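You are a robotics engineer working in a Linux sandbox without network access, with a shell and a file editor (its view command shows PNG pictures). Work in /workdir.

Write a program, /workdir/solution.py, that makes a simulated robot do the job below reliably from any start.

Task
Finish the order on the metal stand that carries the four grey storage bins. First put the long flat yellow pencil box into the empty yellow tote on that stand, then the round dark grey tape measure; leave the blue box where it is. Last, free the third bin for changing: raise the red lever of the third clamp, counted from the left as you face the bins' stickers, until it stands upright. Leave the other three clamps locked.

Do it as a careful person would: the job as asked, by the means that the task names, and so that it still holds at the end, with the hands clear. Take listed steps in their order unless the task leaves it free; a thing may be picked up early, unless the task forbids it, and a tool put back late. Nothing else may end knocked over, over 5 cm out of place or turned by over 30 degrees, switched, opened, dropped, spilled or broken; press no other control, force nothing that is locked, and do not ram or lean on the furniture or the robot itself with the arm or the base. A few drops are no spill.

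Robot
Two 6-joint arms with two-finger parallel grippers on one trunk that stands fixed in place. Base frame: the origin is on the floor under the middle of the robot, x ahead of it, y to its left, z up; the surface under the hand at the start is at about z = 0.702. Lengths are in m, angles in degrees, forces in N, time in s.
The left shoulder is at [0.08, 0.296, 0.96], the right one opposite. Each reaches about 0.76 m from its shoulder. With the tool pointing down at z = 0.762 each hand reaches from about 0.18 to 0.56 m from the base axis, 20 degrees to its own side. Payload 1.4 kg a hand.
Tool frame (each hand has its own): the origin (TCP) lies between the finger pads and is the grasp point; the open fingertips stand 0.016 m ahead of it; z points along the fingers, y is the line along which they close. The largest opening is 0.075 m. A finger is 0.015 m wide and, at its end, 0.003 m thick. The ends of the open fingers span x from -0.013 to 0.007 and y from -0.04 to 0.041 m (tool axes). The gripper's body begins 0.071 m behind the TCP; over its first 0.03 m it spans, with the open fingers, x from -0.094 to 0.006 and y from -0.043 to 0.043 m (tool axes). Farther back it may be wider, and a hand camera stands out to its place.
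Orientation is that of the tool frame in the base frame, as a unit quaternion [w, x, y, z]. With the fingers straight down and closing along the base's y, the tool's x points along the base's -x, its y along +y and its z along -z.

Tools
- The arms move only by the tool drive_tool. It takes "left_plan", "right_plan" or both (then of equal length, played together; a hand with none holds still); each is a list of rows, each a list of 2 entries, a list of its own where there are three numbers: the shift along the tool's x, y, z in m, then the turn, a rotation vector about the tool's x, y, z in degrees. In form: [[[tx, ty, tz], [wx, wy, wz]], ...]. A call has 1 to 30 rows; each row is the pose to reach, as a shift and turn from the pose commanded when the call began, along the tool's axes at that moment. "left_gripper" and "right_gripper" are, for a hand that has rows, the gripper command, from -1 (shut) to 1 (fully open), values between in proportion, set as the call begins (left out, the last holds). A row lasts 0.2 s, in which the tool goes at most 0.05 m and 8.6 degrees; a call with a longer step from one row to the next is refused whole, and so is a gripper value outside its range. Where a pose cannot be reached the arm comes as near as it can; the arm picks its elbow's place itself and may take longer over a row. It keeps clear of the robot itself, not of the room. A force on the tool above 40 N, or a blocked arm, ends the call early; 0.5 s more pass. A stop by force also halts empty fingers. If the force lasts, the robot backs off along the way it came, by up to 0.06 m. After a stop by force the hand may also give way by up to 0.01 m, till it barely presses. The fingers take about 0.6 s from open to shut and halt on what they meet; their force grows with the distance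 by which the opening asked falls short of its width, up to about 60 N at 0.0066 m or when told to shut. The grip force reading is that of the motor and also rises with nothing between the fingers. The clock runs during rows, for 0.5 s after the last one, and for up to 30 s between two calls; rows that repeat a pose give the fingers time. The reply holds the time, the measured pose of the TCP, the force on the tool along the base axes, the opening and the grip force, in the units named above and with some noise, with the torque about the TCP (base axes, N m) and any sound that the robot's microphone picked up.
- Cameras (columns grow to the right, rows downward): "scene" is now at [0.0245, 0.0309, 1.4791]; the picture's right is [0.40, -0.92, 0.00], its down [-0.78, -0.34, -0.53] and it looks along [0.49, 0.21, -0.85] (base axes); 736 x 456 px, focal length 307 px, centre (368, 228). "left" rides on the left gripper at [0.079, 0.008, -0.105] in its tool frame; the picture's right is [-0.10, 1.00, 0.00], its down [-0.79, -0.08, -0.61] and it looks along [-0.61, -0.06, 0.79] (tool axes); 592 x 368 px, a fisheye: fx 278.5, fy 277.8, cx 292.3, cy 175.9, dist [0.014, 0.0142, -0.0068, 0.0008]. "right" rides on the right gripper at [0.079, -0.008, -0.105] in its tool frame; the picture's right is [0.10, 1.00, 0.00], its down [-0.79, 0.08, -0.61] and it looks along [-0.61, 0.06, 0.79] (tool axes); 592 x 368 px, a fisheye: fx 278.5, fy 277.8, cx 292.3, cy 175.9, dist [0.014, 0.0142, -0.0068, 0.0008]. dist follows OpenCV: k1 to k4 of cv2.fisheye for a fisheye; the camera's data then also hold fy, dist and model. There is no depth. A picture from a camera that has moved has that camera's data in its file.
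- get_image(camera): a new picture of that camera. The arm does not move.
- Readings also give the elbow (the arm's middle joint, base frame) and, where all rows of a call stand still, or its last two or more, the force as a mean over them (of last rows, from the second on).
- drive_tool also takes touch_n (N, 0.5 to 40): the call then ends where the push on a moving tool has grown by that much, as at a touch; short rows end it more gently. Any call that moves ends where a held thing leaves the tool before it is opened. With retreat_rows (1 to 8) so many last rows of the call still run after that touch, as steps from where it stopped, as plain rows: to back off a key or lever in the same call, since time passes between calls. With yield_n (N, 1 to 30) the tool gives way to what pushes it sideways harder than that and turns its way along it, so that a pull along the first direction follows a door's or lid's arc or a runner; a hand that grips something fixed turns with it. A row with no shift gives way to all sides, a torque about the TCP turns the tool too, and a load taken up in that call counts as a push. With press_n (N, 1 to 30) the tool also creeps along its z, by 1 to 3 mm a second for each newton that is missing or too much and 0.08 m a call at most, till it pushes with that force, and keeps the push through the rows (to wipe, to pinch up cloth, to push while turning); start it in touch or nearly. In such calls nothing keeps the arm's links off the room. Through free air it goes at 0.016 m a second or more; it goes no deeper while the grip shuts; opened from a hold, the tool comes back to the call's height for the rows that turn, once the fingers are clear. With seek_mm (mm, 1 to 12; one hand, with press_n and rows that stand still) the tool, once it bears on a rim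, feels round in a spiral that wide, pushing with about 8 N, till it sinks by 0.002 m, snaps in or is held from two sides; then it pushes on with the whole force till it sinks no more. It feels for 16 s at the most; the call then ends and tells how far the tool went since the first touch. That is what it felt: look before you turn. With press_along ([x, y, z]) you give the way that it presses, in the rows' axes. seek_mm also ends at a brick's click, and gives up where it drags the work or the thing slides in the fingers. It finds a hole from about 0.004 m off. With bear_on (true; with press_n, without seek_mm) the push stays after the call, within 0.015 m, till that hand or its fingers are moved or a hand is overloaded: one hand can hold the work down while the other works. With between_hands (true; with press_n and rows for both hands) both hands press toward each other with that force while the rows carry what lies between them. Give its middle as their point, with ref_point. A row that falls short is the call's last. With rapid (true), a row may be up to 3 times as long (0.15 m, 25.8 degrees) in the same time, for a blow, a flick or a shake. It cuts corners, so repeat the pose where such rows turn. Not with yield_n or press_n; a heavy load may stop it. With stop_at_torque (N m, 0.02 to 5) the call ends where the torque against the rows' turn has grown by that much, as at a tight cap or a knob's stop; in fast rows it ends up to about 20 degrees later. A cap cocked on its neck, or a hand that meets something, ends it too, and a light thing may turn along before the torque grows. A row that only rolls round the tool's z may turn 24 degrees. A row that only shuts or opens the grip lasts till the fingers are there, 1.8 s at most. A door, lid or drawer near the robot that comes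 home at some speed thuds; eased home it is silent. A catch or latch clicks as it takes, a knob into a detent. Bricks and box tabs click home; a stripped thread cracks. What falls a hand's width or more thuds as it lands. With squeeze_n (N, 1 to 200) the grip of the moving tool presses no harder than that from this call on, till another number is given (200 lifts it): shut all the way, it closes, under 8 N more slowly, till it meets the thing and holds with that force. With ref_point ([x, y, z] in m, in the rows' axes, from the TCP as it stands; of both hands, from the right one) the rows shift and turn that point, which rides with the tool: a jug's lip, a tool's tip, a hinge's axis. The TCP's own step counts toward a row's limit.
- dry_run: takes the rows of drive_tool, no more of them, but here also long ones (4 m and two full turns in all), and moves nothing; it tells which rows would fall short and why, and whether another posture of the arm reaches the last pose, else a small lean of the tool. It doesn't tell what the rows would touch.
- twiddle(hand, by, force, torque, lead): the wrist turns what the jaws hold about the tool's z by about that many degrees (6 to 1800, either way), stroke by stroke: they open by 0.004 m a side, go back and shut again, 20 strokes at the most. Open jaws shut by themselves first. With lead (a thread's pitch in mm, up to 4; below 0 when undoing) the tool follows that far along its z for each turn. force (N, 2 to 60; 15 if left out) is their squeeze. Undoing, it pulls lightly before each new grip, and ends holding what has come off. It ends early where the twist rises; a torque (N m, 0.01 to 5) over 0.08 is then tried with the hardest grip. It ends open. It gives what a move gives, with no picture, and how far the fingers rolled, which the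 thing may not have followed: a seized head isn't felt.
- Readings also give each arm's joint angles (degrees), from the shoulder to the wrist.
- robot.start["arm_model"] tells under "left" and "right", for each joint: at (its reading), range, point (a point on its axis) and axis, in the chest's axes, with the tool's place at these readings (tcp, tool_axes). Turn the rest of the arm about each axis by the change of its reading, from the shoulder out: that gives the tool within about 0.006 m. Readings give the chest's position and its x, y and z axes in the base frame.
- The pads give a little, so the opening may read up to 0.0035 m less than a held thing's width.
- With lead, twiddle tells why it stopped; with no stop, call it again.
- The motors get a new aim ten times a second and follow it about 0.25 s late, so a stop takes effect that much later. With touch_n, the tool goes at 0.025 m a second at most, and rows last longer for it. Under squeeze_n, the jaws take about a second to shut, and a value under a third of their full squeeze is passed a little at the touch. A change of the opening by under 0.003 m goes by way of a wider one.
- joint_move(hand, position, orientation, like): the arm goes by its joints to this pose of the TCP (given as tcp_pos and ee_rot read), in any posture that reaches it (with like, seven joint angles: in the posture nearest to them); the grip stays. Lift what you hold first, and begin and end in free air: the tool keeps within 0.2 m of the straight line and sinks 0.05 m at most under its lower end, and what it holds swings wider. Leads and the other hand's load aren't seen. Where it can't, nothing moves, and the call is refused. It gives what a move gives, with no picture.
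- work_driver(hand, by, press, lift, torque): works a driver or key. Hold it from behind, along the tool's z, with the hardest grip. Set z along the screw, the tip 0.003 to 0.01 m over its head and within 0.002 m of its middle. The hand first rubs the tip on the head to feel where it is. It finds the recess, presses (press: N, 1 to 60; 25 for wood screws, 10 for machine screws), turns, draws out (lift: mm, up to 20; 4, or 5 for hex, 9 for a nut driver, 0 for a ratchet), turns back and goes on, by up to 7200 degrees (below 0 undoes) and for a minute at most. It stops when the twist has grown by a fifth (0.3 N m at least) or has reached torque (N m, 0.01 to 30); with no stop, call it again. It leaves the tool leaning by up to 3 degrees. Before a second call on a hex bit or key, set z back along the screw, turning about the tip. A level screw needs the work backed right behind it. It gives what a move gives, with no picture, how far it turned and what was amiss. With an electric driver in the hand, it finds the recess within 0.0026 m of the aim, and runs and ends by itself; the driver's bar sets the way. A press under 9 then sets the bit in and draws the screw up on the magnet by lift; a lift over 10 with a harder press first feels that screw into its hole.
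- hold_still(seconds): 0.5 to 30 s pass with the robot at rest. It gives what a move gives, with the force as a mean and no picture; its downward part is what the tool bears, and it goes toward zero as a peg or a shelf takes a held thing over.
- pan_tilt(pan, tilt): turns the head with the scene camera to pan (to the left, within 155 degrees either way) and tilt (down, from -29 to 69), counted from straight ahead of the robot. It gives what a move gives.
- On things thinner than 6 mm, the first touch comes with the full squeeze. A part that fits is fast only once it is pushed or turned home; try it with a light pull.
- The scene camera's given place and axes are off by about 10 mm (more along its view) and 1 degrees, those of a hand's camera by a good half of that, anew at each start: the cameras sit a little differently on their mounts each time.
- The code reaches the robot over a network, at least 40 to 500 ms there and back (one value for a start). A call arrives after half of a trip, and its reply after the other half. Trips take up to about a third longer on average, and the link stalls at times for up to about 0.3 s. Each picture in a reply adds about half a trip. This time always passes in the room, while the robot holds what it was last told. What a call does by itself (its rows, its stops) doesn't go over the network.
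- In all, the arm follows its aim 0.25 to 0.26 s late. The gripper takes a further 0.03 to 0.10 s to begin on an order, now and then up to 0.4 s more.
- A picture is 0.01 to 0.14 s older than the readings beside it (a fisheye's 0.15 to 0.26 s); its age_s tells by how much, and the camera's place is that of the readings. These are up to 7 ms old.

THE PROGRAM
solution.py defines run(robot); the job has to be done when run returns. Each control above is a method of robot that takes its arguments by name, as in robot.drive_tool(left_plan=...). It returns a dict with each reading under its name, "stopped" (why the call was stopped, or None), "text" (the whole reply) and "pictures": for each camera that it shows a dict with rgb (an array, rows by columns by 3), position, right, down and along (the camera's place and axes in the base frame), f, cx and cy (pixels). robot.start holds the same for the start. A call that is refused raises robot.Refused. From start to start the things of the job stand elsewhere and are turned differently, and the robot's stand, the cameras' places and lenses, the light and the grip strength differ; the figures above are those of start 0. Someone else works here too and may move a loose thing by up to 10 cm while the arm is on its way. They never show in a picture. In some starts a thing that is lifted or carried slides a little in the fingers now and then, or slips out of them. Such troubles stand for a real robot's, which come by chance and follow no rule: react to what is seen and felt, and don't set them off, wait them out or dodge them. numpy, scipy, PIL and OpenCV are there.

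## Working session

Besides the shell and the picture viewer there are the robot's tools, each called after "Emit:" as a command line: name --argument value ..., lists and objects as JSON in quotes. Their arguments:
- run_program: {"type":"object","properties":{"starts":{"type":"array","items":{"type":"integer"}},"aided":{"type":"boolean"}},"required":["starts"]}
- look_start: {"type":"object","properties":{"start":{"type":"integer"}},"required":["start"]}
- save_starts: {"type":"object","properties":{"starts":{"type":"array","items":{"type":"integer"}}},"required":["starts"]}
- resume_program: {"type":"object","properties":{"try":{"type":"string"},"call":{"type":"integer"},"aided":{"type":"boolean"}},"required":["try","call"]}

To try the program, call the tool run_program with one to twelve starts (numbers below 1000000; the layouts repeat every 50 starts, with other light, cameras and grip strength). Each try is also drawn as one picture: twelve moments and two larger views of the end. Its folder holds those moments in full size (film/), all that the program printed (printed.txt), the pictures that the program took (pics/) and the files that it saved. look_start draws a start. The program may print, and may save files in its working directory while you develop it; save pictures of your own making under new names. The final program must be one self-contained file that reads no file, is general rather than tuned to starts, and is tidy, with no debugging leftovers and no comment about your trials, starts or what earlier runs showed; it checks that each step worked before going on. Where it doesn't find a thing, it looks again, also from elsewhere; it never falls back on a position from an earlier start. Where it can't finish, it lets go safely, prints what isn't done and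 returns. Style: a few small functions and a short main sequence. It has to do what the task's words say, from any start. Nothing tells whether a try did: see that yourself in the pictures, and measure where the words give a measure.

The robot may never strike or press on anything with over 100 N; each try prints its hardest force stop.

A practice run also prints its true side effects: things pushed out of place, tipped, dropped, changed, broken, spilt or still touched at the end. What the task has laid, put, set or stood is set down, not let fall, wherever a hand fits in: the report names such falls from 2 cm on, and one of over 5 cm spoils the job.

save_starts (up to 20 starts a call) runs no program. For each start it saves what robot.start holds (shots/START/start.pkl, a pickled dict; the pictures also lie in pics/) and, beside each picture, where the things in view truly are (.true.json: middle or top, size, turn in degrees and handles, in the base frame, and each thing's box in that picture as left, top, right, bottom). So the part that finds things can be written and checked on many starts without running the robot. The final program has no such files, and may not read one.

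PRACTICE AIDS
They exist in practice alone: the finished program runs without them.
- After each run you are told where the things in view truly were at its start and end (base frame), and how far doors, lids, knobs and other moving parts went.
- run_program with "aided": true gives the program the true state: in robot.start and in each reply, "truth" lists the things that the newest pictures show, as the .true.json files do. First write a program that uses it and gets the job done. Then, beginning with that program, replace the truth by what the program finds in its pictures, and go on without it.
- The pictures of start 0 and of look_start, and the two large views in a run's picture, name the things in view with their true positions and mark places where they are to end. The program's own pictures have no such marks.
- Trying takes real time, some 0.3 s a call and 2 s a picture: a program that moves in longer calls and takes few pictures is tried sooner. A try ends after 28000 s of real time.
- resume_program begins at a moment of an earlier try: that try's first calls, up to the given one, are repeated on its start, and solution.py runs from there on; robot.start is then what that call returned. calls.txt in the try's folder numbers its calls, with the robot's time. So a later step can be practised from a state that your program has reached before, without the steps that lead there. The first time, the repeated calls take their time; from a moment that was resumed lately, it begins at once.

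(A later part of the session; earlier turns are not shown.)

Emit:
run_program --starts '[550,551,553,554,556,557,558,559,562,563]'

```text
start 550: the program ran to its end; ended at 365 s after 213 calls; force stops 0; side effects: none; picture: runs/093_start550/film.png
truly, at the start (base frame, m): pencil box middle [0.628, -0.231, 0.714], turned -58.0 degrees; spare tote middle [0.535, 0.202, 0.822], turned -147.0 degrees; tape measure middle [0.469, -0.118, 0.735], turned -21.0 degrees; third clamp lever middle [0.69, -0.122, 0.743], turned to -0.0 degrees (shut 0.0, open 100.0); stationery box middle [0.52, -0.388, 0.724], turned -90.0 degrees; fourth clamp lever middle [0.69, -0.606, 0.743], turned to -0.0 degrees (shut 0.0, open 100.0)
truly, at the end (base frame, m): pencil box middle [0.524, 0.177, 0.718], turned 143.0 degrees; spare tote middle [0.535, 0.202, 0.822], turned -147.0 degrees; tape measure middle [0.526, 0.279, 0.739], turned 99.0 degrees; third clamp lever middle [0.773, -0.122, 0.788], turned to 99.1 degrees (shut 0.0, open 100.0)
truly, parts that move: third clamp lever turns from 0 (shut) to 100 (open) degrees: -0 at the start, -0 to 99.1 on the way, 99.1 at the end; fourth clamp lever turns from 0 (shut) to 100 (open) degrees: -0 at the start, -0 to -0 on the way, -0 at the end; third clamp plunger slides from -1 (shut) to 24 (open) mm: 0.4 at the start, 0.4 to 21.7 on the way, 21.7 at the end; third clamp tip slides from 0 (shut) to 5 (open) mm: 2 at the start, -0 to 2 on the way, -0 at the end; fourth clamp plunger slides from -1 (shut) to 24 (open) mm: 0.4 at the start, 0.4 to 0.4 on the way, 0.4 at the end; fourth clamp tip slides from 0 (shut) to 5 (open) mm: 2 at the start, 2 to 2 on the way, 2 at the end; second clamp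 plunger slides from -1 (shut) to 24 (open) mm: 0.4 at the start, 0.4 to 0.4 on the way, 0.4 at the end; second clamp tip slides from 0 (shut) to 5 (open) mm: 2 at the start, 2 to 2 on the way, 2 at the end
The job is done.

start 551: the program ran to its end; ended at 232 s after 146 calls; force stops 0; side effects: none; picture: runs/093_start551/film.png
truly, at the start (base frame, m): pencil box middle [0.551, -0.14, 0.714], turned -160.0 degrees; spare tote middle [0.543, 0.207, 0.822], turned 100.0 degrees; tape measure middle [0.396, -0.074, 0.735], turned 113.0 degrees; third clamp lever middle [0.64, -0.022, 0.743], turned to -0.0 degrees (shut 0.0, open 100.0); stationery box middle [0.511, -0.32, 0.724], turned -90.0 degrees; fourth clamp lever middle [0.64, -0.506, 0.743], turned to -0.0 degrees (shut 0.0, open 100.0)
truly, at the end (base frame, m): pencil box middle [0.552, 0.226, 0.718], turned 176.0 degrees; spare tote middle [0.543, 0.207, 0.822], turned 100.0 degrees; tape measure middle [0.522, 0.161, 0.739], turned -154.0 degrees; third clamp lever middle [0.723, -0.022, 0.787], turned to 99.2 degrees (shut 0.0, open 100.0)
truly, parts that move: third clamp lever turns from 0 (shut) to 100 (open) degrees: -0 at the start, -0 to 99.2 on the way, 99.2 at the end; fourth clamp lever turns from 0 (shut) to 100 (open) degrees: -0 at the start, -0 to -0 on the way, -0 at the end; third clamp plunger slides from -1 (shut) to 24 (open) mm: 0.4 at the start, 0.4 to 21.7 on the way, 21.7 at the end; third clamp tip slides from 0 (shut) to 5 (open) mm: 2 at the start, -0 to 2 on the way, -0 at the end; fourth clamp plunger slides from -1 (shut) to 24 (open) mm: 0.4 at the start, 0.4 to 0.4 on the way, 0.4 at the end; fourth clamp tip slides from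 0 (shut) to 5 (open) mm: 2 at the start, 2 to 2 on the way, 2 at the end; second clamp lever turns from 0 (shut) to 100 (open) degrees: -0 at the start, -0 to -0 on the way, -0 at the end
The job is done.

start 553: the program ran to its end; ended at 222 s after 148 calls; force stops 0; side effects: none; picture: runs/093_start553/film.png
truly, at the start (base frame, m): pencil box middle [0.431, -0.2, 0.714], turned -5.0 degrees; spare tote middle [0.522, 0.158, 0.822], turned 5.0 degrees; tape measure middle [0.304, -0.044, 0.735], turned -144.0 degrees; third clamp lever middle [0.59, -0.072, 0.743], turned to -0.0 degrees (shut 0.0, open 100.0); stationery box middle [0.453, -0.37, 0.724], turned -90.0 degrees; second clamp lever middle [0.59, 0.404, 0.743], turned to -0.0 degrees (shut 0.0, open 100.0); second clamp plunger middle [0.697, 0.404, 0.73], slid to 0.0004 (shut -0.001, open 0.024); fourth clamp lever middle [0.59, -0.556, 0.743], turned to -0.0 degrees (shut 0.0, open 100.0); second clamp tip middle [0.741, 0.404, 0.73], slid to 0.002 (shut 0.0, open 0.005); third clamp plunger middle [0.697, -0.072, 0.73], slid to 0.0004 (shut -0.001, open 0.024); fourth clamp plunger middle [0.697, -0.556, 0.73], slid to 0.0004 (shut -0.001, open 0.024); third clamp tip middle [0.741, -0.072, 0.73], slid to 0.002 (shut 0.0, open 0.005)
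truly, at the end (base frame, m): pencil box middle [0.507, 0.132, 0.718], turned 111.0 degrees; spare tote middle [0.522, 0.158, 0.822], turned 5.0 degrees; tape measure middle [0.562, 0.208, 0.739], turned -115.0 degrees; third clamp lever middle [0.673, -0.072, 0.787], turned to 99.3 degrees (shut 0.0, open 100.0)
truly, parts that move: third clamp lever turns from 0 (shut) to 100 (open) degrees: -0 at the start, -0 to 99.3 on the way, 99.3 at the end; second clamp lever turns from 0 (shut) to 100 (open) degrees: -0 at the start, -0 to -0 on the way, -0 at the end; second clamp plunger slides from -1 (shut) to 24 (open) mm: 0.4 at the start, 0.4 to 0.4 on the way, 0.4 at the end; fourth clamp lever turns from 0 (shut) to 100 (open) degrees: -0 at the start, -0 to -0 on the way, -0 at the end; second clamp tip slides from 0 (shut) to 5 (open) mm: 2 at the start, 2 to 2 on the way, 2 at the end; third clamp plunger slides from -1 (shut) to 24 (open) mm: 0.4 at the start, 0.4 to 21.8 on the way, 21.8 at the end; fourth clamp plunger slides from -1 (shut) to 24 (open) mm: 0.4 at the start, 0.4 to 0.4 on the way, 0.4 at the end; third clamp tip slides from 0 (shut) to 5 (open) mm: 2 at the start, -0 to 2 on the way, -0 at the end
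The job is done.

start 554: the program ran to its end; ended at 186 s after 112 calls; force stops 0; side effects: none; picture: runs/093_start554/film.png
truly, at the start (base frame, m): pencil box middle [0.529, -0.245, 0.714], turned -174.0 degrees; spare tote middle [0.523, 0.088, 0.822], turned 85.0 degrees; tape measure middle [0.484, -0.12, 0.735], turned -159.0 degrees; third clamp lever middle [0.69, -0.072, 0.743], turned to -0.0 degrees (shut 0.0, open 100.0); stationery box middle [0.52, -0.418, 0.724], turned -90.0 degrees; second clamp lever middle [0.69, 0.404, 0.743], turned to -0.0 degrees (shut 0.0, open 100.0); fourth clamp lever middle [0.69, -0.556, 0.743], turned to -0.0 degrees (shut 0.0, open 100.0); second clamp plunger middle [0.797, 0.404, 0.73], slid to 0.0004 (shut -0.001, open 0.024)
truly, at the end (base frame, m): pencil box middle [0.492, 0.094, 0.718], turned -156.0 degrees; spare tote middle [0.523, 0.088, 0.822], turned 85.0 degrees; tape measure middle [0.59, 0.068, 0.739], turned 170.0 degrees; third clamp lever middle [0.773, -0.072, 0.788], turned to 99.1 degrees (shut 0.0, open 100.0)
truly, parts that move: third clamp lever turns from 0 (shut) to 100 (open) degrees: -0 at the start, -0 to 99.1 on the way, 99.1 at the end; second clamp lever turns from 0 (shut) to 100 (open) degrees: -0 at the start, -0 to -0 on the way, -0 at the end; fourth clamp lever turns from 0 (shut) to 100 (open) degrees: -0 at the start, -0 to -0 on the way, -0 at the end; second clamp plunger slides from -1 (shut) to 24 (open) mm: 0.4 at the start, 0.4 to 0.4 on the way, 0.4 at the end; third clamp tip slides from 0 (shut) to 5 (open) mm: 2 at the start, -0 to 2 on the way, -0 at the end; fourth clamp plunger slides from -1 (shut) to 24 (open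) mm: 0.4 at the start, 0.4 to 0.4 on the way, 0.4 at the end; fourth clamp tip slides from 0 (shut) to 5 (open) mm: 2 at the start, 2 to 2 on the way, 2 at the end; second clamp tip slides from 0 (shut) to 5 (open) mm: 2 at the start, 2 to 2 on the way, 2 at the end
The job is done.

start 556: the program ran to its end; ended at 300 s after 173 calls; force stops 0; side effects: none; picture: runs/093_start556/film.png
truly, at the start (base frame, m): pencil box middle [0.585, -0.074, 0.714], turned -67.0 degrees; spare tote middle [0.51, 0.178, 0.822], turned 93.0 degrees; tape measure middle [0.354, -0.011, 0.735], turned -44.0 degrees; third clamp lever middle [0.64, -0.022, 0.743], turned to -0.0 degrees (shut 0.0, open 100.0); stationery box middle [0.47, -0.286, 0.724], turned -90.0 degrees; fourth clamp lever middle [0.64, -0.506, 0.743], turned to -0.0 degrees (shut 0.0, open 100.0); second clamp plunger middle [0.747, 0.454, 0.73], slid to 0.0004 (shut -0.001, open 0.024)
truly, at the end (base frame, m): pencil box middle [0.534, 0.188, 0.718], turned -12.0 degrees; spare tote middle [0.51, 0.178, 0.822], turned 93.0 degrees; tape measure middle [0.467, 0.14, 0.739], turned 3.0 degrees; third clamp lever middle [0.723, -0.022, 0.788], turned to 99.1 degrees (shut 0.0, open 100.0)
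truly, parts that move: third clamp lever turns from 0 (shut) to 100 (open) degrees: -0 at the start, -0 to 99.1 on the way, 99.1 at the end; fourth clamp lever turns from 0 (shut) to 100 (open) degrees: -0 at the start, -0 to -0 on the way, -0 at the end; second clamp plunger slides from -1 (shut) to 24 (open) mm: 0.4 at the start, 0.4 to 0.4 on the way, 0.4 at the end; third clamp plunger slides from -1 (shut) to 24 (open) mm: 0.4 at the start, 0.4 to 21.7 on the way, 21.7 at the end; third clamp tip slides from 0 (shut) to 5 (open) mm: 2 at the start, -0 to 2 on the way, -0 at the end; second clamp lever turns from 0 (shut) to 100 (open) degrees: -0 at the start, -0 to -0 on the way, -0 at the end; second clamp tip slides from 0 (shut) to 5 (open) mm: 2 at the start, 2 to 2 on the way, 2 at the end
Setback: the pencil box slipped out of the fingers
The job is done.

start 557: the program ran to its end; ended at 444 s after 254 calls; force stops 0; side effects: pencil box broken; picture: runs/093_start557/film.png
truly, at the start (base frame, m): pencil box middle [0.487, -0.16, 0.714], turned 55.0 degrees; spare tote middle [0.454, 0.273, 0.822], turned -2.0 degrees; tape measure middle [0.447, -0.024, 0.735], turned 153.0 degrees; third clamp lever middle [0.59, -0.022, 0.743], turned to -0.0 degrees (shut 0.0, open 100.0); stationery box middle [0.502, -0.32, 0.724], turned -90.0 degrees; fourth clamp lever middle [0.59, -0.506, 0.743], turned to -0.0 degrees (shut 0.0, open 100.0); third clamp plunger middle [0.697, -0.022, 0.73], slid to 0.0004 (shut -0.001, open 0.024)
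truly, at the end (base frame, m): pencil box middle [0.47, 0.262, 0.718], turned -78.0 degrees; spare tote middle [0.454, 0.273, 0.822], turned -2.0 degrees; tape measure middle [0.426, 0.204, 0.739], turned 104.0 degrees; third clamp lever middle [0.673, -0.022, 0.787], turned to 99.2 degrees (shut 0.0, open 100.0)
truly, parts that move: third clamp lever turns from 0 (shut) to 100 (open) degrees: -0 at the start, -0 to 99.2 on the way, 99.2 at the end; fourth clamp lever turns from 0 (shut) to 100 (open) degrees: -0 at the start, -0 to -0 on the way, -0 at the end; third clamp plunger slides from -1 (shut) to 24 (open) mm: 0.4 at the start, 0.4 to 21.8 on the way, 21.8 at the end; third clamp tip slides from 0 (shut) to 5 (open) mm: 2 at the start, -0 to 2 on the way, -0 at the end; fourth clamp plunger slides from -1 (shut) to 24 (open) mm: 0.4 at the start, 0.4 to 0.4 on the way, 0.4 at the end; fourth clamp tip slides from 0 (shut) to 5 (open) mm: 2 at the start, 2 to 2 on the way, 2 at the end
Setback: the pencil box slipped out of the fingers
Setback: the fingers did not get round the pencil box
Setback: the fingers did not get round the pencil box
Setback: the fingers did not get round the pencil box
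The job is done.

start 558: the simulator could not run this start; take another

start 559: the program ran to its end; ended at 264 s after 154 calls; force stops 0; side effects: none; picture: runs/093_start559/film.png
truly, at the start (base frame, m): pencil box middle [0.53, -0.188, 0.714], turned -164.0 degrees; spare tote middle [0.476, 0.196, 0.822], turned -17.0 degrees; tape measure middle [0.37, -0.126, 0.735], turned -132.0 degrees; third clamp lever middle [0.59, -0.072, 0.743], turned to -0.0 degrees (shut 0.0, open 100.0); stationery box middle [0.473, -0.37, 0.724], turned -90.0 degrees; fourth clamp lever middle [0.59, -0.556, 0.743], turned to -0.0 degrees (shut 0.0, open 100.0); third clamp plunger middle [0.697, -0.072, 0.73], slid to 0.0004 (shut -0.001, open 0.024); fourth clamp plunger middle [0.697, -0.556, 0.73], slid to 0.0004 (shut -0.001, open 0.024); third clamp tip middle [0.741, -0.072, 0.73], slid to 0.002 (shut 0.0, open 0.005)
truly, at the end (base frame, m): pencil box middle [0.484, 0.188, 0.718], turned -127.0 degrees; spare tote middle [0.476, 0.196, 0.822], turned -17.0 degrees; tape measure middle [0.464, 0.273, 0.739], turned 68.0 degrees; third clamp lever middle [0.673, -0.072, 0.787], turned to 99.2 degrees (shut 0.0, open 100.0)
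truly, parts that move: third clamp lever turns from 0 (shut) to 100 (open) degrees: -0 at the start, -0 to 99.2 on the way, 99.2 at the end; fourth clamp lever turns from 0 (shut) to 100 (open) degrees: -0 at the start, -0 to -0 on the way, -0 at the end; third clamp plunger slides from -1 (shut) to 24 (open) mm: 0.4 at the start, 0.4 to 21.7 on the way, 21.7 at the end; fourth clamp plunger slides from -1 (shut) to 24 (open) mm: 0.4 at the start, 0.4 to 0.4 on the way, 0.4 at the end; third clamp tip slides from 0 (shut) to 5 (open) mm: 2 at the start, -0 to 2 on the way, -0 at the end; fourth clamp tip slides from 0 (shut) to 5 (open) mm: 2 at the start, 2 to 2 on the way, 2 at the end
The job is done.

start 562: the program ran to its end; ended at 429 s after 227 calls; force stops 0; side effects: none; picture: runs/093_start562/film.png
truly, at the start (base frame, m): pencil box middle [0.549, -0.241, 0.714], turned -156.0 degrees; spare tote middle [0.533, 0.21, 0.822], turned 163.0 degrees; tape measure middle [0.469, -0.112, 0.735], turned 72.0 degrees; third clamp lever middle [0.69, -0.072, 0.743], turned to -0.0 degrees (shut 0.0, open 100.0); stationery box middle [0.47, -0.37, 0.724], turned -90.0 degrees; fourth clamp lever middle [0.69, -0.556, 0.743], turned to -0.0 degrees (shut 0.0, open 100.0)
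truly, at the end (base frame, m): pencil box middle [0.546, 0.255, 0.718], turned -121.0 degrees; spare tote middle [0.53, 0.243, 0.822], turned 166.0 degrees; tape measure middle [0.517, 0.344, 0.74], turned 79.0 degrees; third clamp lever middle [0.773, -0.072, 0.788], turned to 99.1 degrees (shut 0.0, open 100.0)
truly, parts that move: third clamp lever turns from 0 (shut) to 100 (open) degrees: -0 at the start, -0 to 99.1 on the way, 99.1 at the end; fourth clamp lever turns from 0 (shut) to 100 (open) degrees: -0 at the start, -0 to -0 on the way, -0 at the end; third clamp plunger slides from -1 (shut) to 24 (open) mm: 0.4 at the start, 0.4 to 21.7 on the way, 21.7 at the end; third clamp tip slides from 0 (shut) to 5 (open) mm: 2 at the start, -0 to 2 on the way, -0 at the end; fourth clamp plunger slides from -1 (shut) to 24 (open) mm: 0.4 at the start, 0.4 to 0.4 on the way, 0.4 at the end; fourth clamp tip slides from 0 (shut) to 5 (open) mm: 2 at the start, 2 to 2 on the way, 2 at the end; second clamp lever turns from 0 (shut) to 100 (open) degrees: -0 at the start, -0 to -0 on the way, -0 at the end; second clamp plunger slides from -1 (shut) to 24 (open) mm: 0.4 at the start, 0.4 to 0.4 on the way, 0.4 at the end
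Setback: the tape measure slipped out of the fingers
Setback: the pencil box slipped out of the fingers
Setback: the fingers did not get round the tape measure
The job is done.

start 563: the program ran to its end; ended at 315 s after 202 calls; force stops 0; side effects: none; picture: runs/093_start563/film.png
truly, at the start (base frame, m): pencil box middle [0.524, -0.172, 0.714], turned -162.0 degrees; spare tote middle [0.527, 0.299, 0.822], turned 57.0 degrees; tape measure middle [0.394, -0.057, 0.735], turned -70.0 degrees; third clamp lever middle [0.64, -0.072, 0.743], turned to -0.0 degrees (shut 0.0, open 100.0); stationery box middle [0.47, -0.315, 0.724], turned -90.0 degrees; fourth clamp lever middle [0.64, -0.556, 0.743], turned to -0.0 degrees (shut 0.0, open 100.0); third clamp plunger middle [0.747, -0.072, 0.73], slid to 0.0004 (shut -0.001, open 0.024)
truly, at the end (base frame, m): pencil box middle [0.559, 0.293, 0.718], turned 130.0 degrees; spare tote middle [0.527, 0.299, 0.822], turned 57.0 degrees; tape measure middle [0.483, 0.271, 0.739], turned -36.0 degrees; third clamp lever middle [0.723, -0.072, 0.788], turned to 99.1 degrees (shut 0.0, open 100.0)
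truly, parts that move: third clamp lever turns from 0 (shut) to 100 (open) degrees: -0 at the start, -0 to 99.1 on the way, 99.1 at the end; fourth clamp lever turns from 0 (shut) to 100 (open) degrees: -0 at the start, -0 to -0 on the way, -0 at the end; third clamp plunger slides from -1 (shut) to 24 (open) mm: 0.4 at the start, 0.4 to 21.7 on the way, 21.7 at the end; third clamp tip slides from 0 (shut) to 5 (open) mm: 2 at the start, -0 to 2 on the way, -0 at the end; fourth clamp plunger slides from -1 (shut) to 24 (open) mm: 0.4 at the start, 0.4 to 0.4 on the way, 0.4 at the end
Setback: the pencil box slipped out of the fingers
Setback: the pencil box slipped out of the fingers
The job is done.
```

```bash
cd /workdir && cat runs/093_start557/printed.txt && cat runs/093_start557/calls.txt | head -150
```

```text
Setback: the pencil box slipped out of the fingers
Setback: the fingers did not get round the pencil box
Setback: the fingers did not get round the pencil box
Setback: the fingers did not get round the pencil box
The job is done.
1 4.8 s drive_tool
2 5.6 s joint_move
3 9.9 s drive_tool
4 10.7 s joint_move
5 12.7 s pan_tilt
6 12.8 s get_image
7 14.5 s pan_tilt
8 14.6 s get_image
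9 16.2 s pan_tilt
10 16.3 s get_image
11 17.6 s pan_tilt
12 17.7 s get_image
13 19.4 s pan_tilt
14 19.5 s get_image
15 21.2 s pan_tilt
16 21.3 s get_image
17 23.7 s pan_tilt
18 23.7 s get_image
19 32.0 s drive_tool
20 37.3 s drive_tool
21 37.5 s get_image
22 39.9 s drive_tool
23 39.9 s get_image
24 41.0 s drive_tool
25 41.8 s drive_tool
26 42.6 s drive_tool
27 43.4 s drive_tool
28 44.2 s drive_tool
29 45.0 s drive_tool
30 46.4 s drive_tool
31 48.1 s drive_tool
32 49.9 s drive_tool
33 51.0 s pan_tilt
34 51.0 s get_image
35 56.3 s drive_tool
36 58.0 s drive_tool
37 58.8 s drive_tool
38 59.6 s drive_tool
39 60.4 s drive_tool
40 61.1 s drive_tool
41 61.9 s drive_tool
42 62.7 s drive_tool
43 63.5 s drive_tool
44 64.8 s drive_tool
45 66.8 s drive_tool
46 66.8 s get_image
47 72.7 s drive_tool
48 73.5 s joint_move
49 74.5 s pan_tilt
50 74.6 s get_image
51 77.2 s drive_tool
52 81.8 s drive_tool
53 85.8 s drive_tool
54 85.9 s get_image
55 88.4 s drive_tool
56 89.2 s drive_tool
57 90.1 s drive_tool
58 90.1 s get_image
59 91.2 s drive_tool
60 92.6 s drive_tool
61 93.3 s drive_tool
62 94.1 s drive_tool
63 94.9 s drive_tool
64 95.7 s drive_tool
65 97.0 s drive_tool
66 98.4 s drive_tool
67 100.0 s drive_tool
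68 101.2 s drive_tool
69 102.2 s drive_tool
70 104.0 s drive_tool
71 108.5 s drive_tool
72 112.5 s drive_tool
73 113.3 s joint_move
74 114.4 s pan_tilt
75 114.4 s get_image
76 123.5 s drive_tool
77 128.2 s drive_tool
78 132.2 s drive_tool
79 132.2 s get_image
80 135.0 s drive_tool
81 135.8 s drive_tool
82 136.6 s drive_tool
83 136.7 s get_image
84 138.4 s drive_tool
85 139.1 s drive_tool
86 139.9 s drive_tool
87 140.7 s drive_tool
88 141.4 s drive_tool
89 142.2 s drive_tool
90 143.6 s drive_tool
91 144.9 s drive_tool
92 145.7 s drive_tool
93 147.7 s drive_tool
94 152.4 s drive_tool
95 156.3 s drive_tool
96 157.1 s joint_move
97 158.2 s pan_tilt
98 158.2 s get_image
99 167.7 s drive_tool
100 172.4 s drive_tool
101 176.5 s drive_tool
102 176.6 s get_image
103 179.5 s drive_tool
104 180.4 s drive_tool
105 180.4 s get_image
106 182.2 s drive_tool
107 183.0 s drive_tool
108 183.7 s drive_tool
109 184.5 s drive_tool
110 185.3 s drive_tool
111 186.1 s drive_tool
112 187.7 s drive_tool
113 188.4 s drive_tool
114 189.2 s drive_tool
115 191.2 s drive_tool
116 195.9 s drive_tool
117 199.9 s drive_tool
118 200.7 s joint_move
119 201.8 s pan_tilt
120 201.8 s get_image
121 213.3 s drive_tool
122 217.5 s drive_tool
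123 221.1 s drive_tool
124 221.1 s get_image
125 224.4 s drive_tool
126 225.2 s drive_tool
127 228.7 s drive_tool
128 229.5 s drive_tool
129 231.3 s drive_tool
130 235.6 s drive_tool
131 239.4 s drive_tool
132 240.1 s joint_move
133 241.2 s pan_tilt
134 241.2 s get_image
135 251.7 s drive_tool
136 256.4 s drive_tool
137 260.6 s drive_tool
138 260.6 s get_image
139 263.6 s drive_tool
140 264.3 s drive_tool
141 264.4 s get_image
142 266.1 s drive_tool
143 266.9 s drive_tool
144 267.7 s drive_tool
145 268.4 s drive_tool
146 269.2 s drive_tool
147 270.6 s drive_tool
148 271.9 s drive_tool
149 272.7 s drive_tool
150 274.7 s drive_tool
```

```bash
cd /workdir && cat src/e_job.py
```

```text
# ---------------------------------------------------------------- the job

class Job:
    """The robot, its arms, and what has been seen so far."""

    def __init__(self, robot):
        self.robot = robot
        self.arms = {hand: Arm(robot, hand) for hand in ("right", "left")}
        self.scene = Scene()
        self.head_mount = np.zeros(6)
        self.misses = 0  # picks in a row that failed
        self.close_ups = {}  # things that a hand camera saw lying otherwise than the head did

    def head_view(self, pan, tilt):
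        """A picture of the head's camera, the robot itself masked."""
        self.robot.pan_tilt(pan=float(pan), tilt=tilt)
        view = View(self.robot.get_image(camera="scene")["pictures"]["scene"], self.head_mount)
        view.hidden |= view.cover(PLATE + PLATE_HALF * grid((-1, 1), (-1, 1), (-1, 1)), 3)
        for arm in self.arms.values():
            arm.hide(view)
        return view

    def stand_view(self, pan=5):
        return self.head_view(np.degrees(self.scene.stand.yaw) + pan, 52)


def attempt(step, *arguments, tries=3):
    """Repeats a step until it tells that it is done."""
    for _ in range(tries):
        try:
            if step(*arguments):
                return True
        except Setback as trouble:
            print(f"Setback: {trouble}")
    return False


def get_bearings(job):
    """Looks round for the row of clamps: with the arms swung aside, then if need be leaning ahead."""
    views, turns = [], ((100, 50), (55, 62), (10, 33), (5, 52), (-45, 62), (-95, 52))
    for offset in (0, -22, 22):
        for arm in job.arms.values():
            arm.travel(LEANING if offset else resting_posture(arm.hand, 0), job.scene)
            arm.anchor()
        views += [job.head_view(pan + offset, tilt) for pan, tilt in turns]
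        job.head_mount, job.scene.stand = calibrate_head(views)
        if job.scene.stand:
            return True
    raise Setback("the row of clamps is not in sight")


def park_arms(job):
    for arm in job.arms.values():
        arm.park(job.scene)
    return True


def sightings(job, names):
    """What ever more views show: the head's, then the hands' into the tote, past it and by the plate."""
    scene, stand = job.scene, job.scene.stand
    for pan in (5, -30):
        yield find_things(job.stand_view(pan), stand, names)
    if not scene.tote:
        raise Setback("the tote is not in sight")
    free = sorted((arm for arm in job.arms.values() if not arm.load),
                  key=lambda arm: norm(arm_base(arm.hand) - scene.tote.p))
    for along in (0, 0.08, -0.08):
        view = free[0].look_at(scene.tote.p + along * scene.tote.R @ Y, scene)
        yield find_in_tote(view, scene, {BOX, TAPE} & set(names))
    for arm in free:
        past_tote = scene.tote.p + stand.R @ (0.05, 0.2 * SIDE[arm.hand], 0)
        by_plate = stand.at(stand.local(arm_base(arm.hand)) * Y - 0.5 * PIVOT_TO_EDGE * X)
        for place in (past_tote, by_plate):
            yield find_things(arm.look_at(place, scene), stand, names)


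def tote_stays(job):
    """Whether the tote still stands where it was seen."""
    known = job.scene.tote
    tote = locate(job.stand_view(), ways_to_lie(TOTE, [known.p], known.yaw), 0.11, ON_STAND)
    return bool(tote) and norm(corners(tote) - corners(known)).max() < 0.025


def certainty(thing):
    """From 0 for a thing not seen to 1 for one that there is no mistaking."""
    return 0 if not thing else 1 if thing.name in (TOTE, BLUE) else min(thing.share / 0.6, 1)


def as_seen_close(thing, close_up):
    """The thing, but turned as a hand's camera has just seen it at the same place."""
    if not close_up or norm(close_up.p - thing.p) > 0.05:
        return thing
    return replace(close_up, p=np.r_[thing.p[:2], TOP + close_up.half[2]], R=turn("Z", close_up.yaw))


def survey(job):
    """Finds the tote and the loose things afresh.

    Packed things are looked for only if the tote has moved. The blue box, once seen, is not
    searched for: it counts as still there unless it shows elsewhere.
    """
    park_arms(job)
    scene = job.scene
    found = {name: thing for name, thing in scene.items.items() if scene.in_tote(thing.p)}
    if found and not tote_stays(job):
        found = {}
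    known = [*found, *(arm.load.name for arm in job.arms.values() if arm.load)]
    names = [name for name in (TOTE, BLUE, BOX, TAPE) if name not in known]
    blue = {name: thing for name, thing in scene.items.items() if name == BLUE}
    for things in sightings(job, names):
        found |= {name: max(found.get(name), thing, key=certainty) for name, thing in things.items()}
        scene.tote = found.get(TOTE, scene.tote)
        if all(certainty((blue | found).get(name)) == 1 for name in names):
            break
    scene.items = {name: as_seen_close(thing, job.close_ups.pop(name, None))
                   for name, thing in (blue | found).items() if name != TOTE}


def pick(job, arm, move):
    """Goes down over the thing, sighting it twice on the way, then grips and lifts it."""
    thing, (p, R) = move.thing, move.pose(move.origin)
    to_top = (thing.p[2] + thing.half[2] + tips_below(R, OPEN) - p[2]) * Z

    def posture(seen, lift):
        return reach(arm.hand, seen.p + seen.R @ thing.R.T @ (p - thing.p) + lift,
                     turn("Z", seen.yaw - thing.yaw) @ R)

    arm.jaws(OPEN)
    arm.travel(posture(thing, to_top + 0.04 * Z), job.scene)
    seen = locate(arm.view(), ways_to_lie(thing.name, [thing.p], thing.yaw), 0.045, BY_HAND)
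    if seen and (seen.tipped != thing.tipped or np.cos(seen.yaw - thing.yaw) < 0.95):
        job.close_ups[thing.name], seen = seen, None
    if seen:
        arm.settle(posture(seen, to_top + 0.014 * Z), 0.003)
        seen = locate(arm.view(), [seen], 0.015, BY_HAND)
    if not seen:
        raise Setback(f"the {thing.name} does not lie as it was seen")
    for above_top in (0.005, -0.003):
        arm.settle(posture(seen, to_top + above_top * Z))
    if arm.settle(posture(seen, 0), 0.004, rounds=2)[2] > 0.01:
        raise Setback(f"the fingers did not get round the {thing.name}")
    arm.jaws(0, SQUEEZE[thing.name])
    if abs(arm.gap - 2 * thing.half[1]) > 0.01:
        raise Setback(f"no good grip on the {thing.name}")
    del job.scene.items[thing.name]
    arm.load = replace(thing, p=-move.grip_p[0] @ move.grip_R[0], R=move.grip_R[0].T)
    arm.rise(0.06)


def set_down(job, arm, move, spot):
    """Takes the load to a spot, with an eye on the tote, lowers it until it bears and lets go."""
    thing, (p, R) = move.thing, move.pose(spot)
    for height in [CRUISE, p[2] + 0.06][not job.scene.in_tote(spot):]:
        if not tote_stays(job):
            raise Setback("the tote is not where it was seen")
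        arm.travel(reach(arm.hand, np.r_[p[:2], height], R), job.scene)
    if norm(arm.settle(reach(arm.hand, p + 0.025 * Z, R), 0.003)) > 0.022:
        raise Setback(f"something is in the way of the {thing.name}")
    arm.lay_down()
    laid = replace(thing, p=spot[:3] + thing.half[2] * Z, R=turn("Z", spot[3]))
    seen = locate(arm.view(), [laid], 0.04, BY_HAND)
    if not seen:
        raise Setback(f"the {thing.name} does not show where it was set down")
    job.scene.items[thing.name] = seen


def give_up(job, arm, move):
    """Ends a carry that went wrong: the hand lifts clear and puts any load back on the stand."""
    if not arm.load:
        arm.jaws(max(arm.gap, release_gap(move.thing)))
    arm.rise(CRUISE - arm.p[2] if job.scene.in_tote(arm.p) else 0.06)
    if arm.load:
        survey(job)
        set_down(job, arm, move, resting_spot(move, job.scene))
    return True


def let_go(arm):
    """The last resort: lowers any load on the spot until it bears."""
    if arm.load:
        arm.shift((TOP + 0.06 - arm.p[2]) * Z)
        arm.lay_down()
    return True


def carry(job, move):
    """One pick and set-down; after a setback the hand ends empty."""
    arm = job.arms[move.hand]
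    try:
        job.misses += 1
        pick(job, arm, move)
        job.misses = 0
        set_down(job, arm, move, move.goal)
    except Setback:
        job.scene.mishaps.append(inverse(arm.hand, *move.pose(move.goal if arm.load else move.origin)))
        if not attempt(give_up, job, arm, move):
            attempt(let_go, arm)
        raise


def push_free(job, thing):
    """Pushes or drags a thing that cannot be gripped where it lies into the open."""
    job.misses = 0
    hand, path, by_top = plan_push(thing, job.scene)
    arm = job.arms[hand]
    arm.jaws(0)
    arm.travel(climb(hand, path.mean(0), TOP + 0.13)[-1], job.scene)
    seen = locate(arm.view(), [thing], 0.03, BY_HAND)
    if seen:
        path = shifted(hand, path, (seen.p - thing.p) * (1, 1, 0))
    arm.drive(climb(hand, path[0], TOP + 0.11)[::-1], 0.015)
    if by_top:
        arm.touch_down()
        arm.shift(np.diff(forward(hand, path)[0], axis=0) - 0.012 * Z)
    elif arm.settle(path[0], 0.004)[2] < 0.015:
        arm.drive(path, 0.008)
        arm.drive(path[0] + 0.75 * (path[1] - path[0]))
    arm.rise(0.08)


def pack(job, name, later=None):
    """Brings the named thing one carry nearer to the tote; true once it lies in there."""
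    survey(job)
    if name not in job.scene.items:
        raise Setback(f"the {name} is nowhere to be seen")
    if job.scene.in_tote(job.scene.items[name].p):
        return True
    move = plan_move(name, job.scene, later)
    if np.isfinite(move.cost) and job.misses < 3:
        carry(job, move)
    else:
        push_free(job, move.thing)
    return False


def sight_handle(arm, stand):
    """How far aside of its place the hand's camera shows the third handle, and by what angle raised."""
    view = arm.view()
    guesses = [handle_at(stand, angle) for angle in np.radians(range(0, 101, 20))]
    handle = locate(view, guesses, 0.03, BY_HAND) or guesses[0]
    sight, expected = handle.p - view.place, guesses[0].p - view.place
    x, _, z = handle.R[:, 0] @ stand.R
    return sight * norm(expected) / norm(sight) - expected, np.arctan2(-z, x) - LEVER_REST


def raise_lever(job, deeper):
    """Lifts the third clamp's handle on the shut fingertips; true if it then stands upright."""
    survey(job)
    stand = job.scene.stand
    strokes = {hand: plan_stroke(hand, job.scene, deeper) for hand in job.arms}
    arm = job.arms[min(strokes, key=lambda hand: strokes[hand][1])]
    path = strokes[arm.hand][0]
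    if path is None:
        raise Setback("no hand gets at the third lever")
    arm.jaws(0)
    arm.travel(climb(arm.hand, path[0], TOP + 0.12)[-1], job.scene)
    aside, angle = sight_handle(arm, stand)
    if angle > UPRIGHT:
        return True
    if angle < 0.4:
        path = shifted(arm.hand, path, aside)
    arm.settle(path[0])
    for part in np.split(path[1:], [len(LEVER_LIFT)]):
        arm.drive(part, 0.01)
    arm.shift(-0.06 * arm.R[:, 2])
    return sight_handle(arm, stand)[1] > UPRIGHT


def run(robot):
    job = Job(robot)
    steps = [("find the stand's clamps", lambda: attempt(get_bearings, job)),
             (f"put the {BOX} into the tote", lambda: attempt(pack, job, BOX, TAPE, tries=20)),
             (f"put the {TAPE} into the tote", lambda: attempt(pack, job, TAPE, tries=20)),
             ("raise the third clamp's lever",
              lambda: any(attempt(raise_lever, job, deeper, tries=2) for deeper in (0, 0.01, -0.008)))]
    while steps and steps[0][1]():
        del steps[0]
    if job.scene.tote:
        attempt(park_arms, job)
    print("Not done: " + "; ".join(what for what, _ in steps) if steps else "The job is done.")
```

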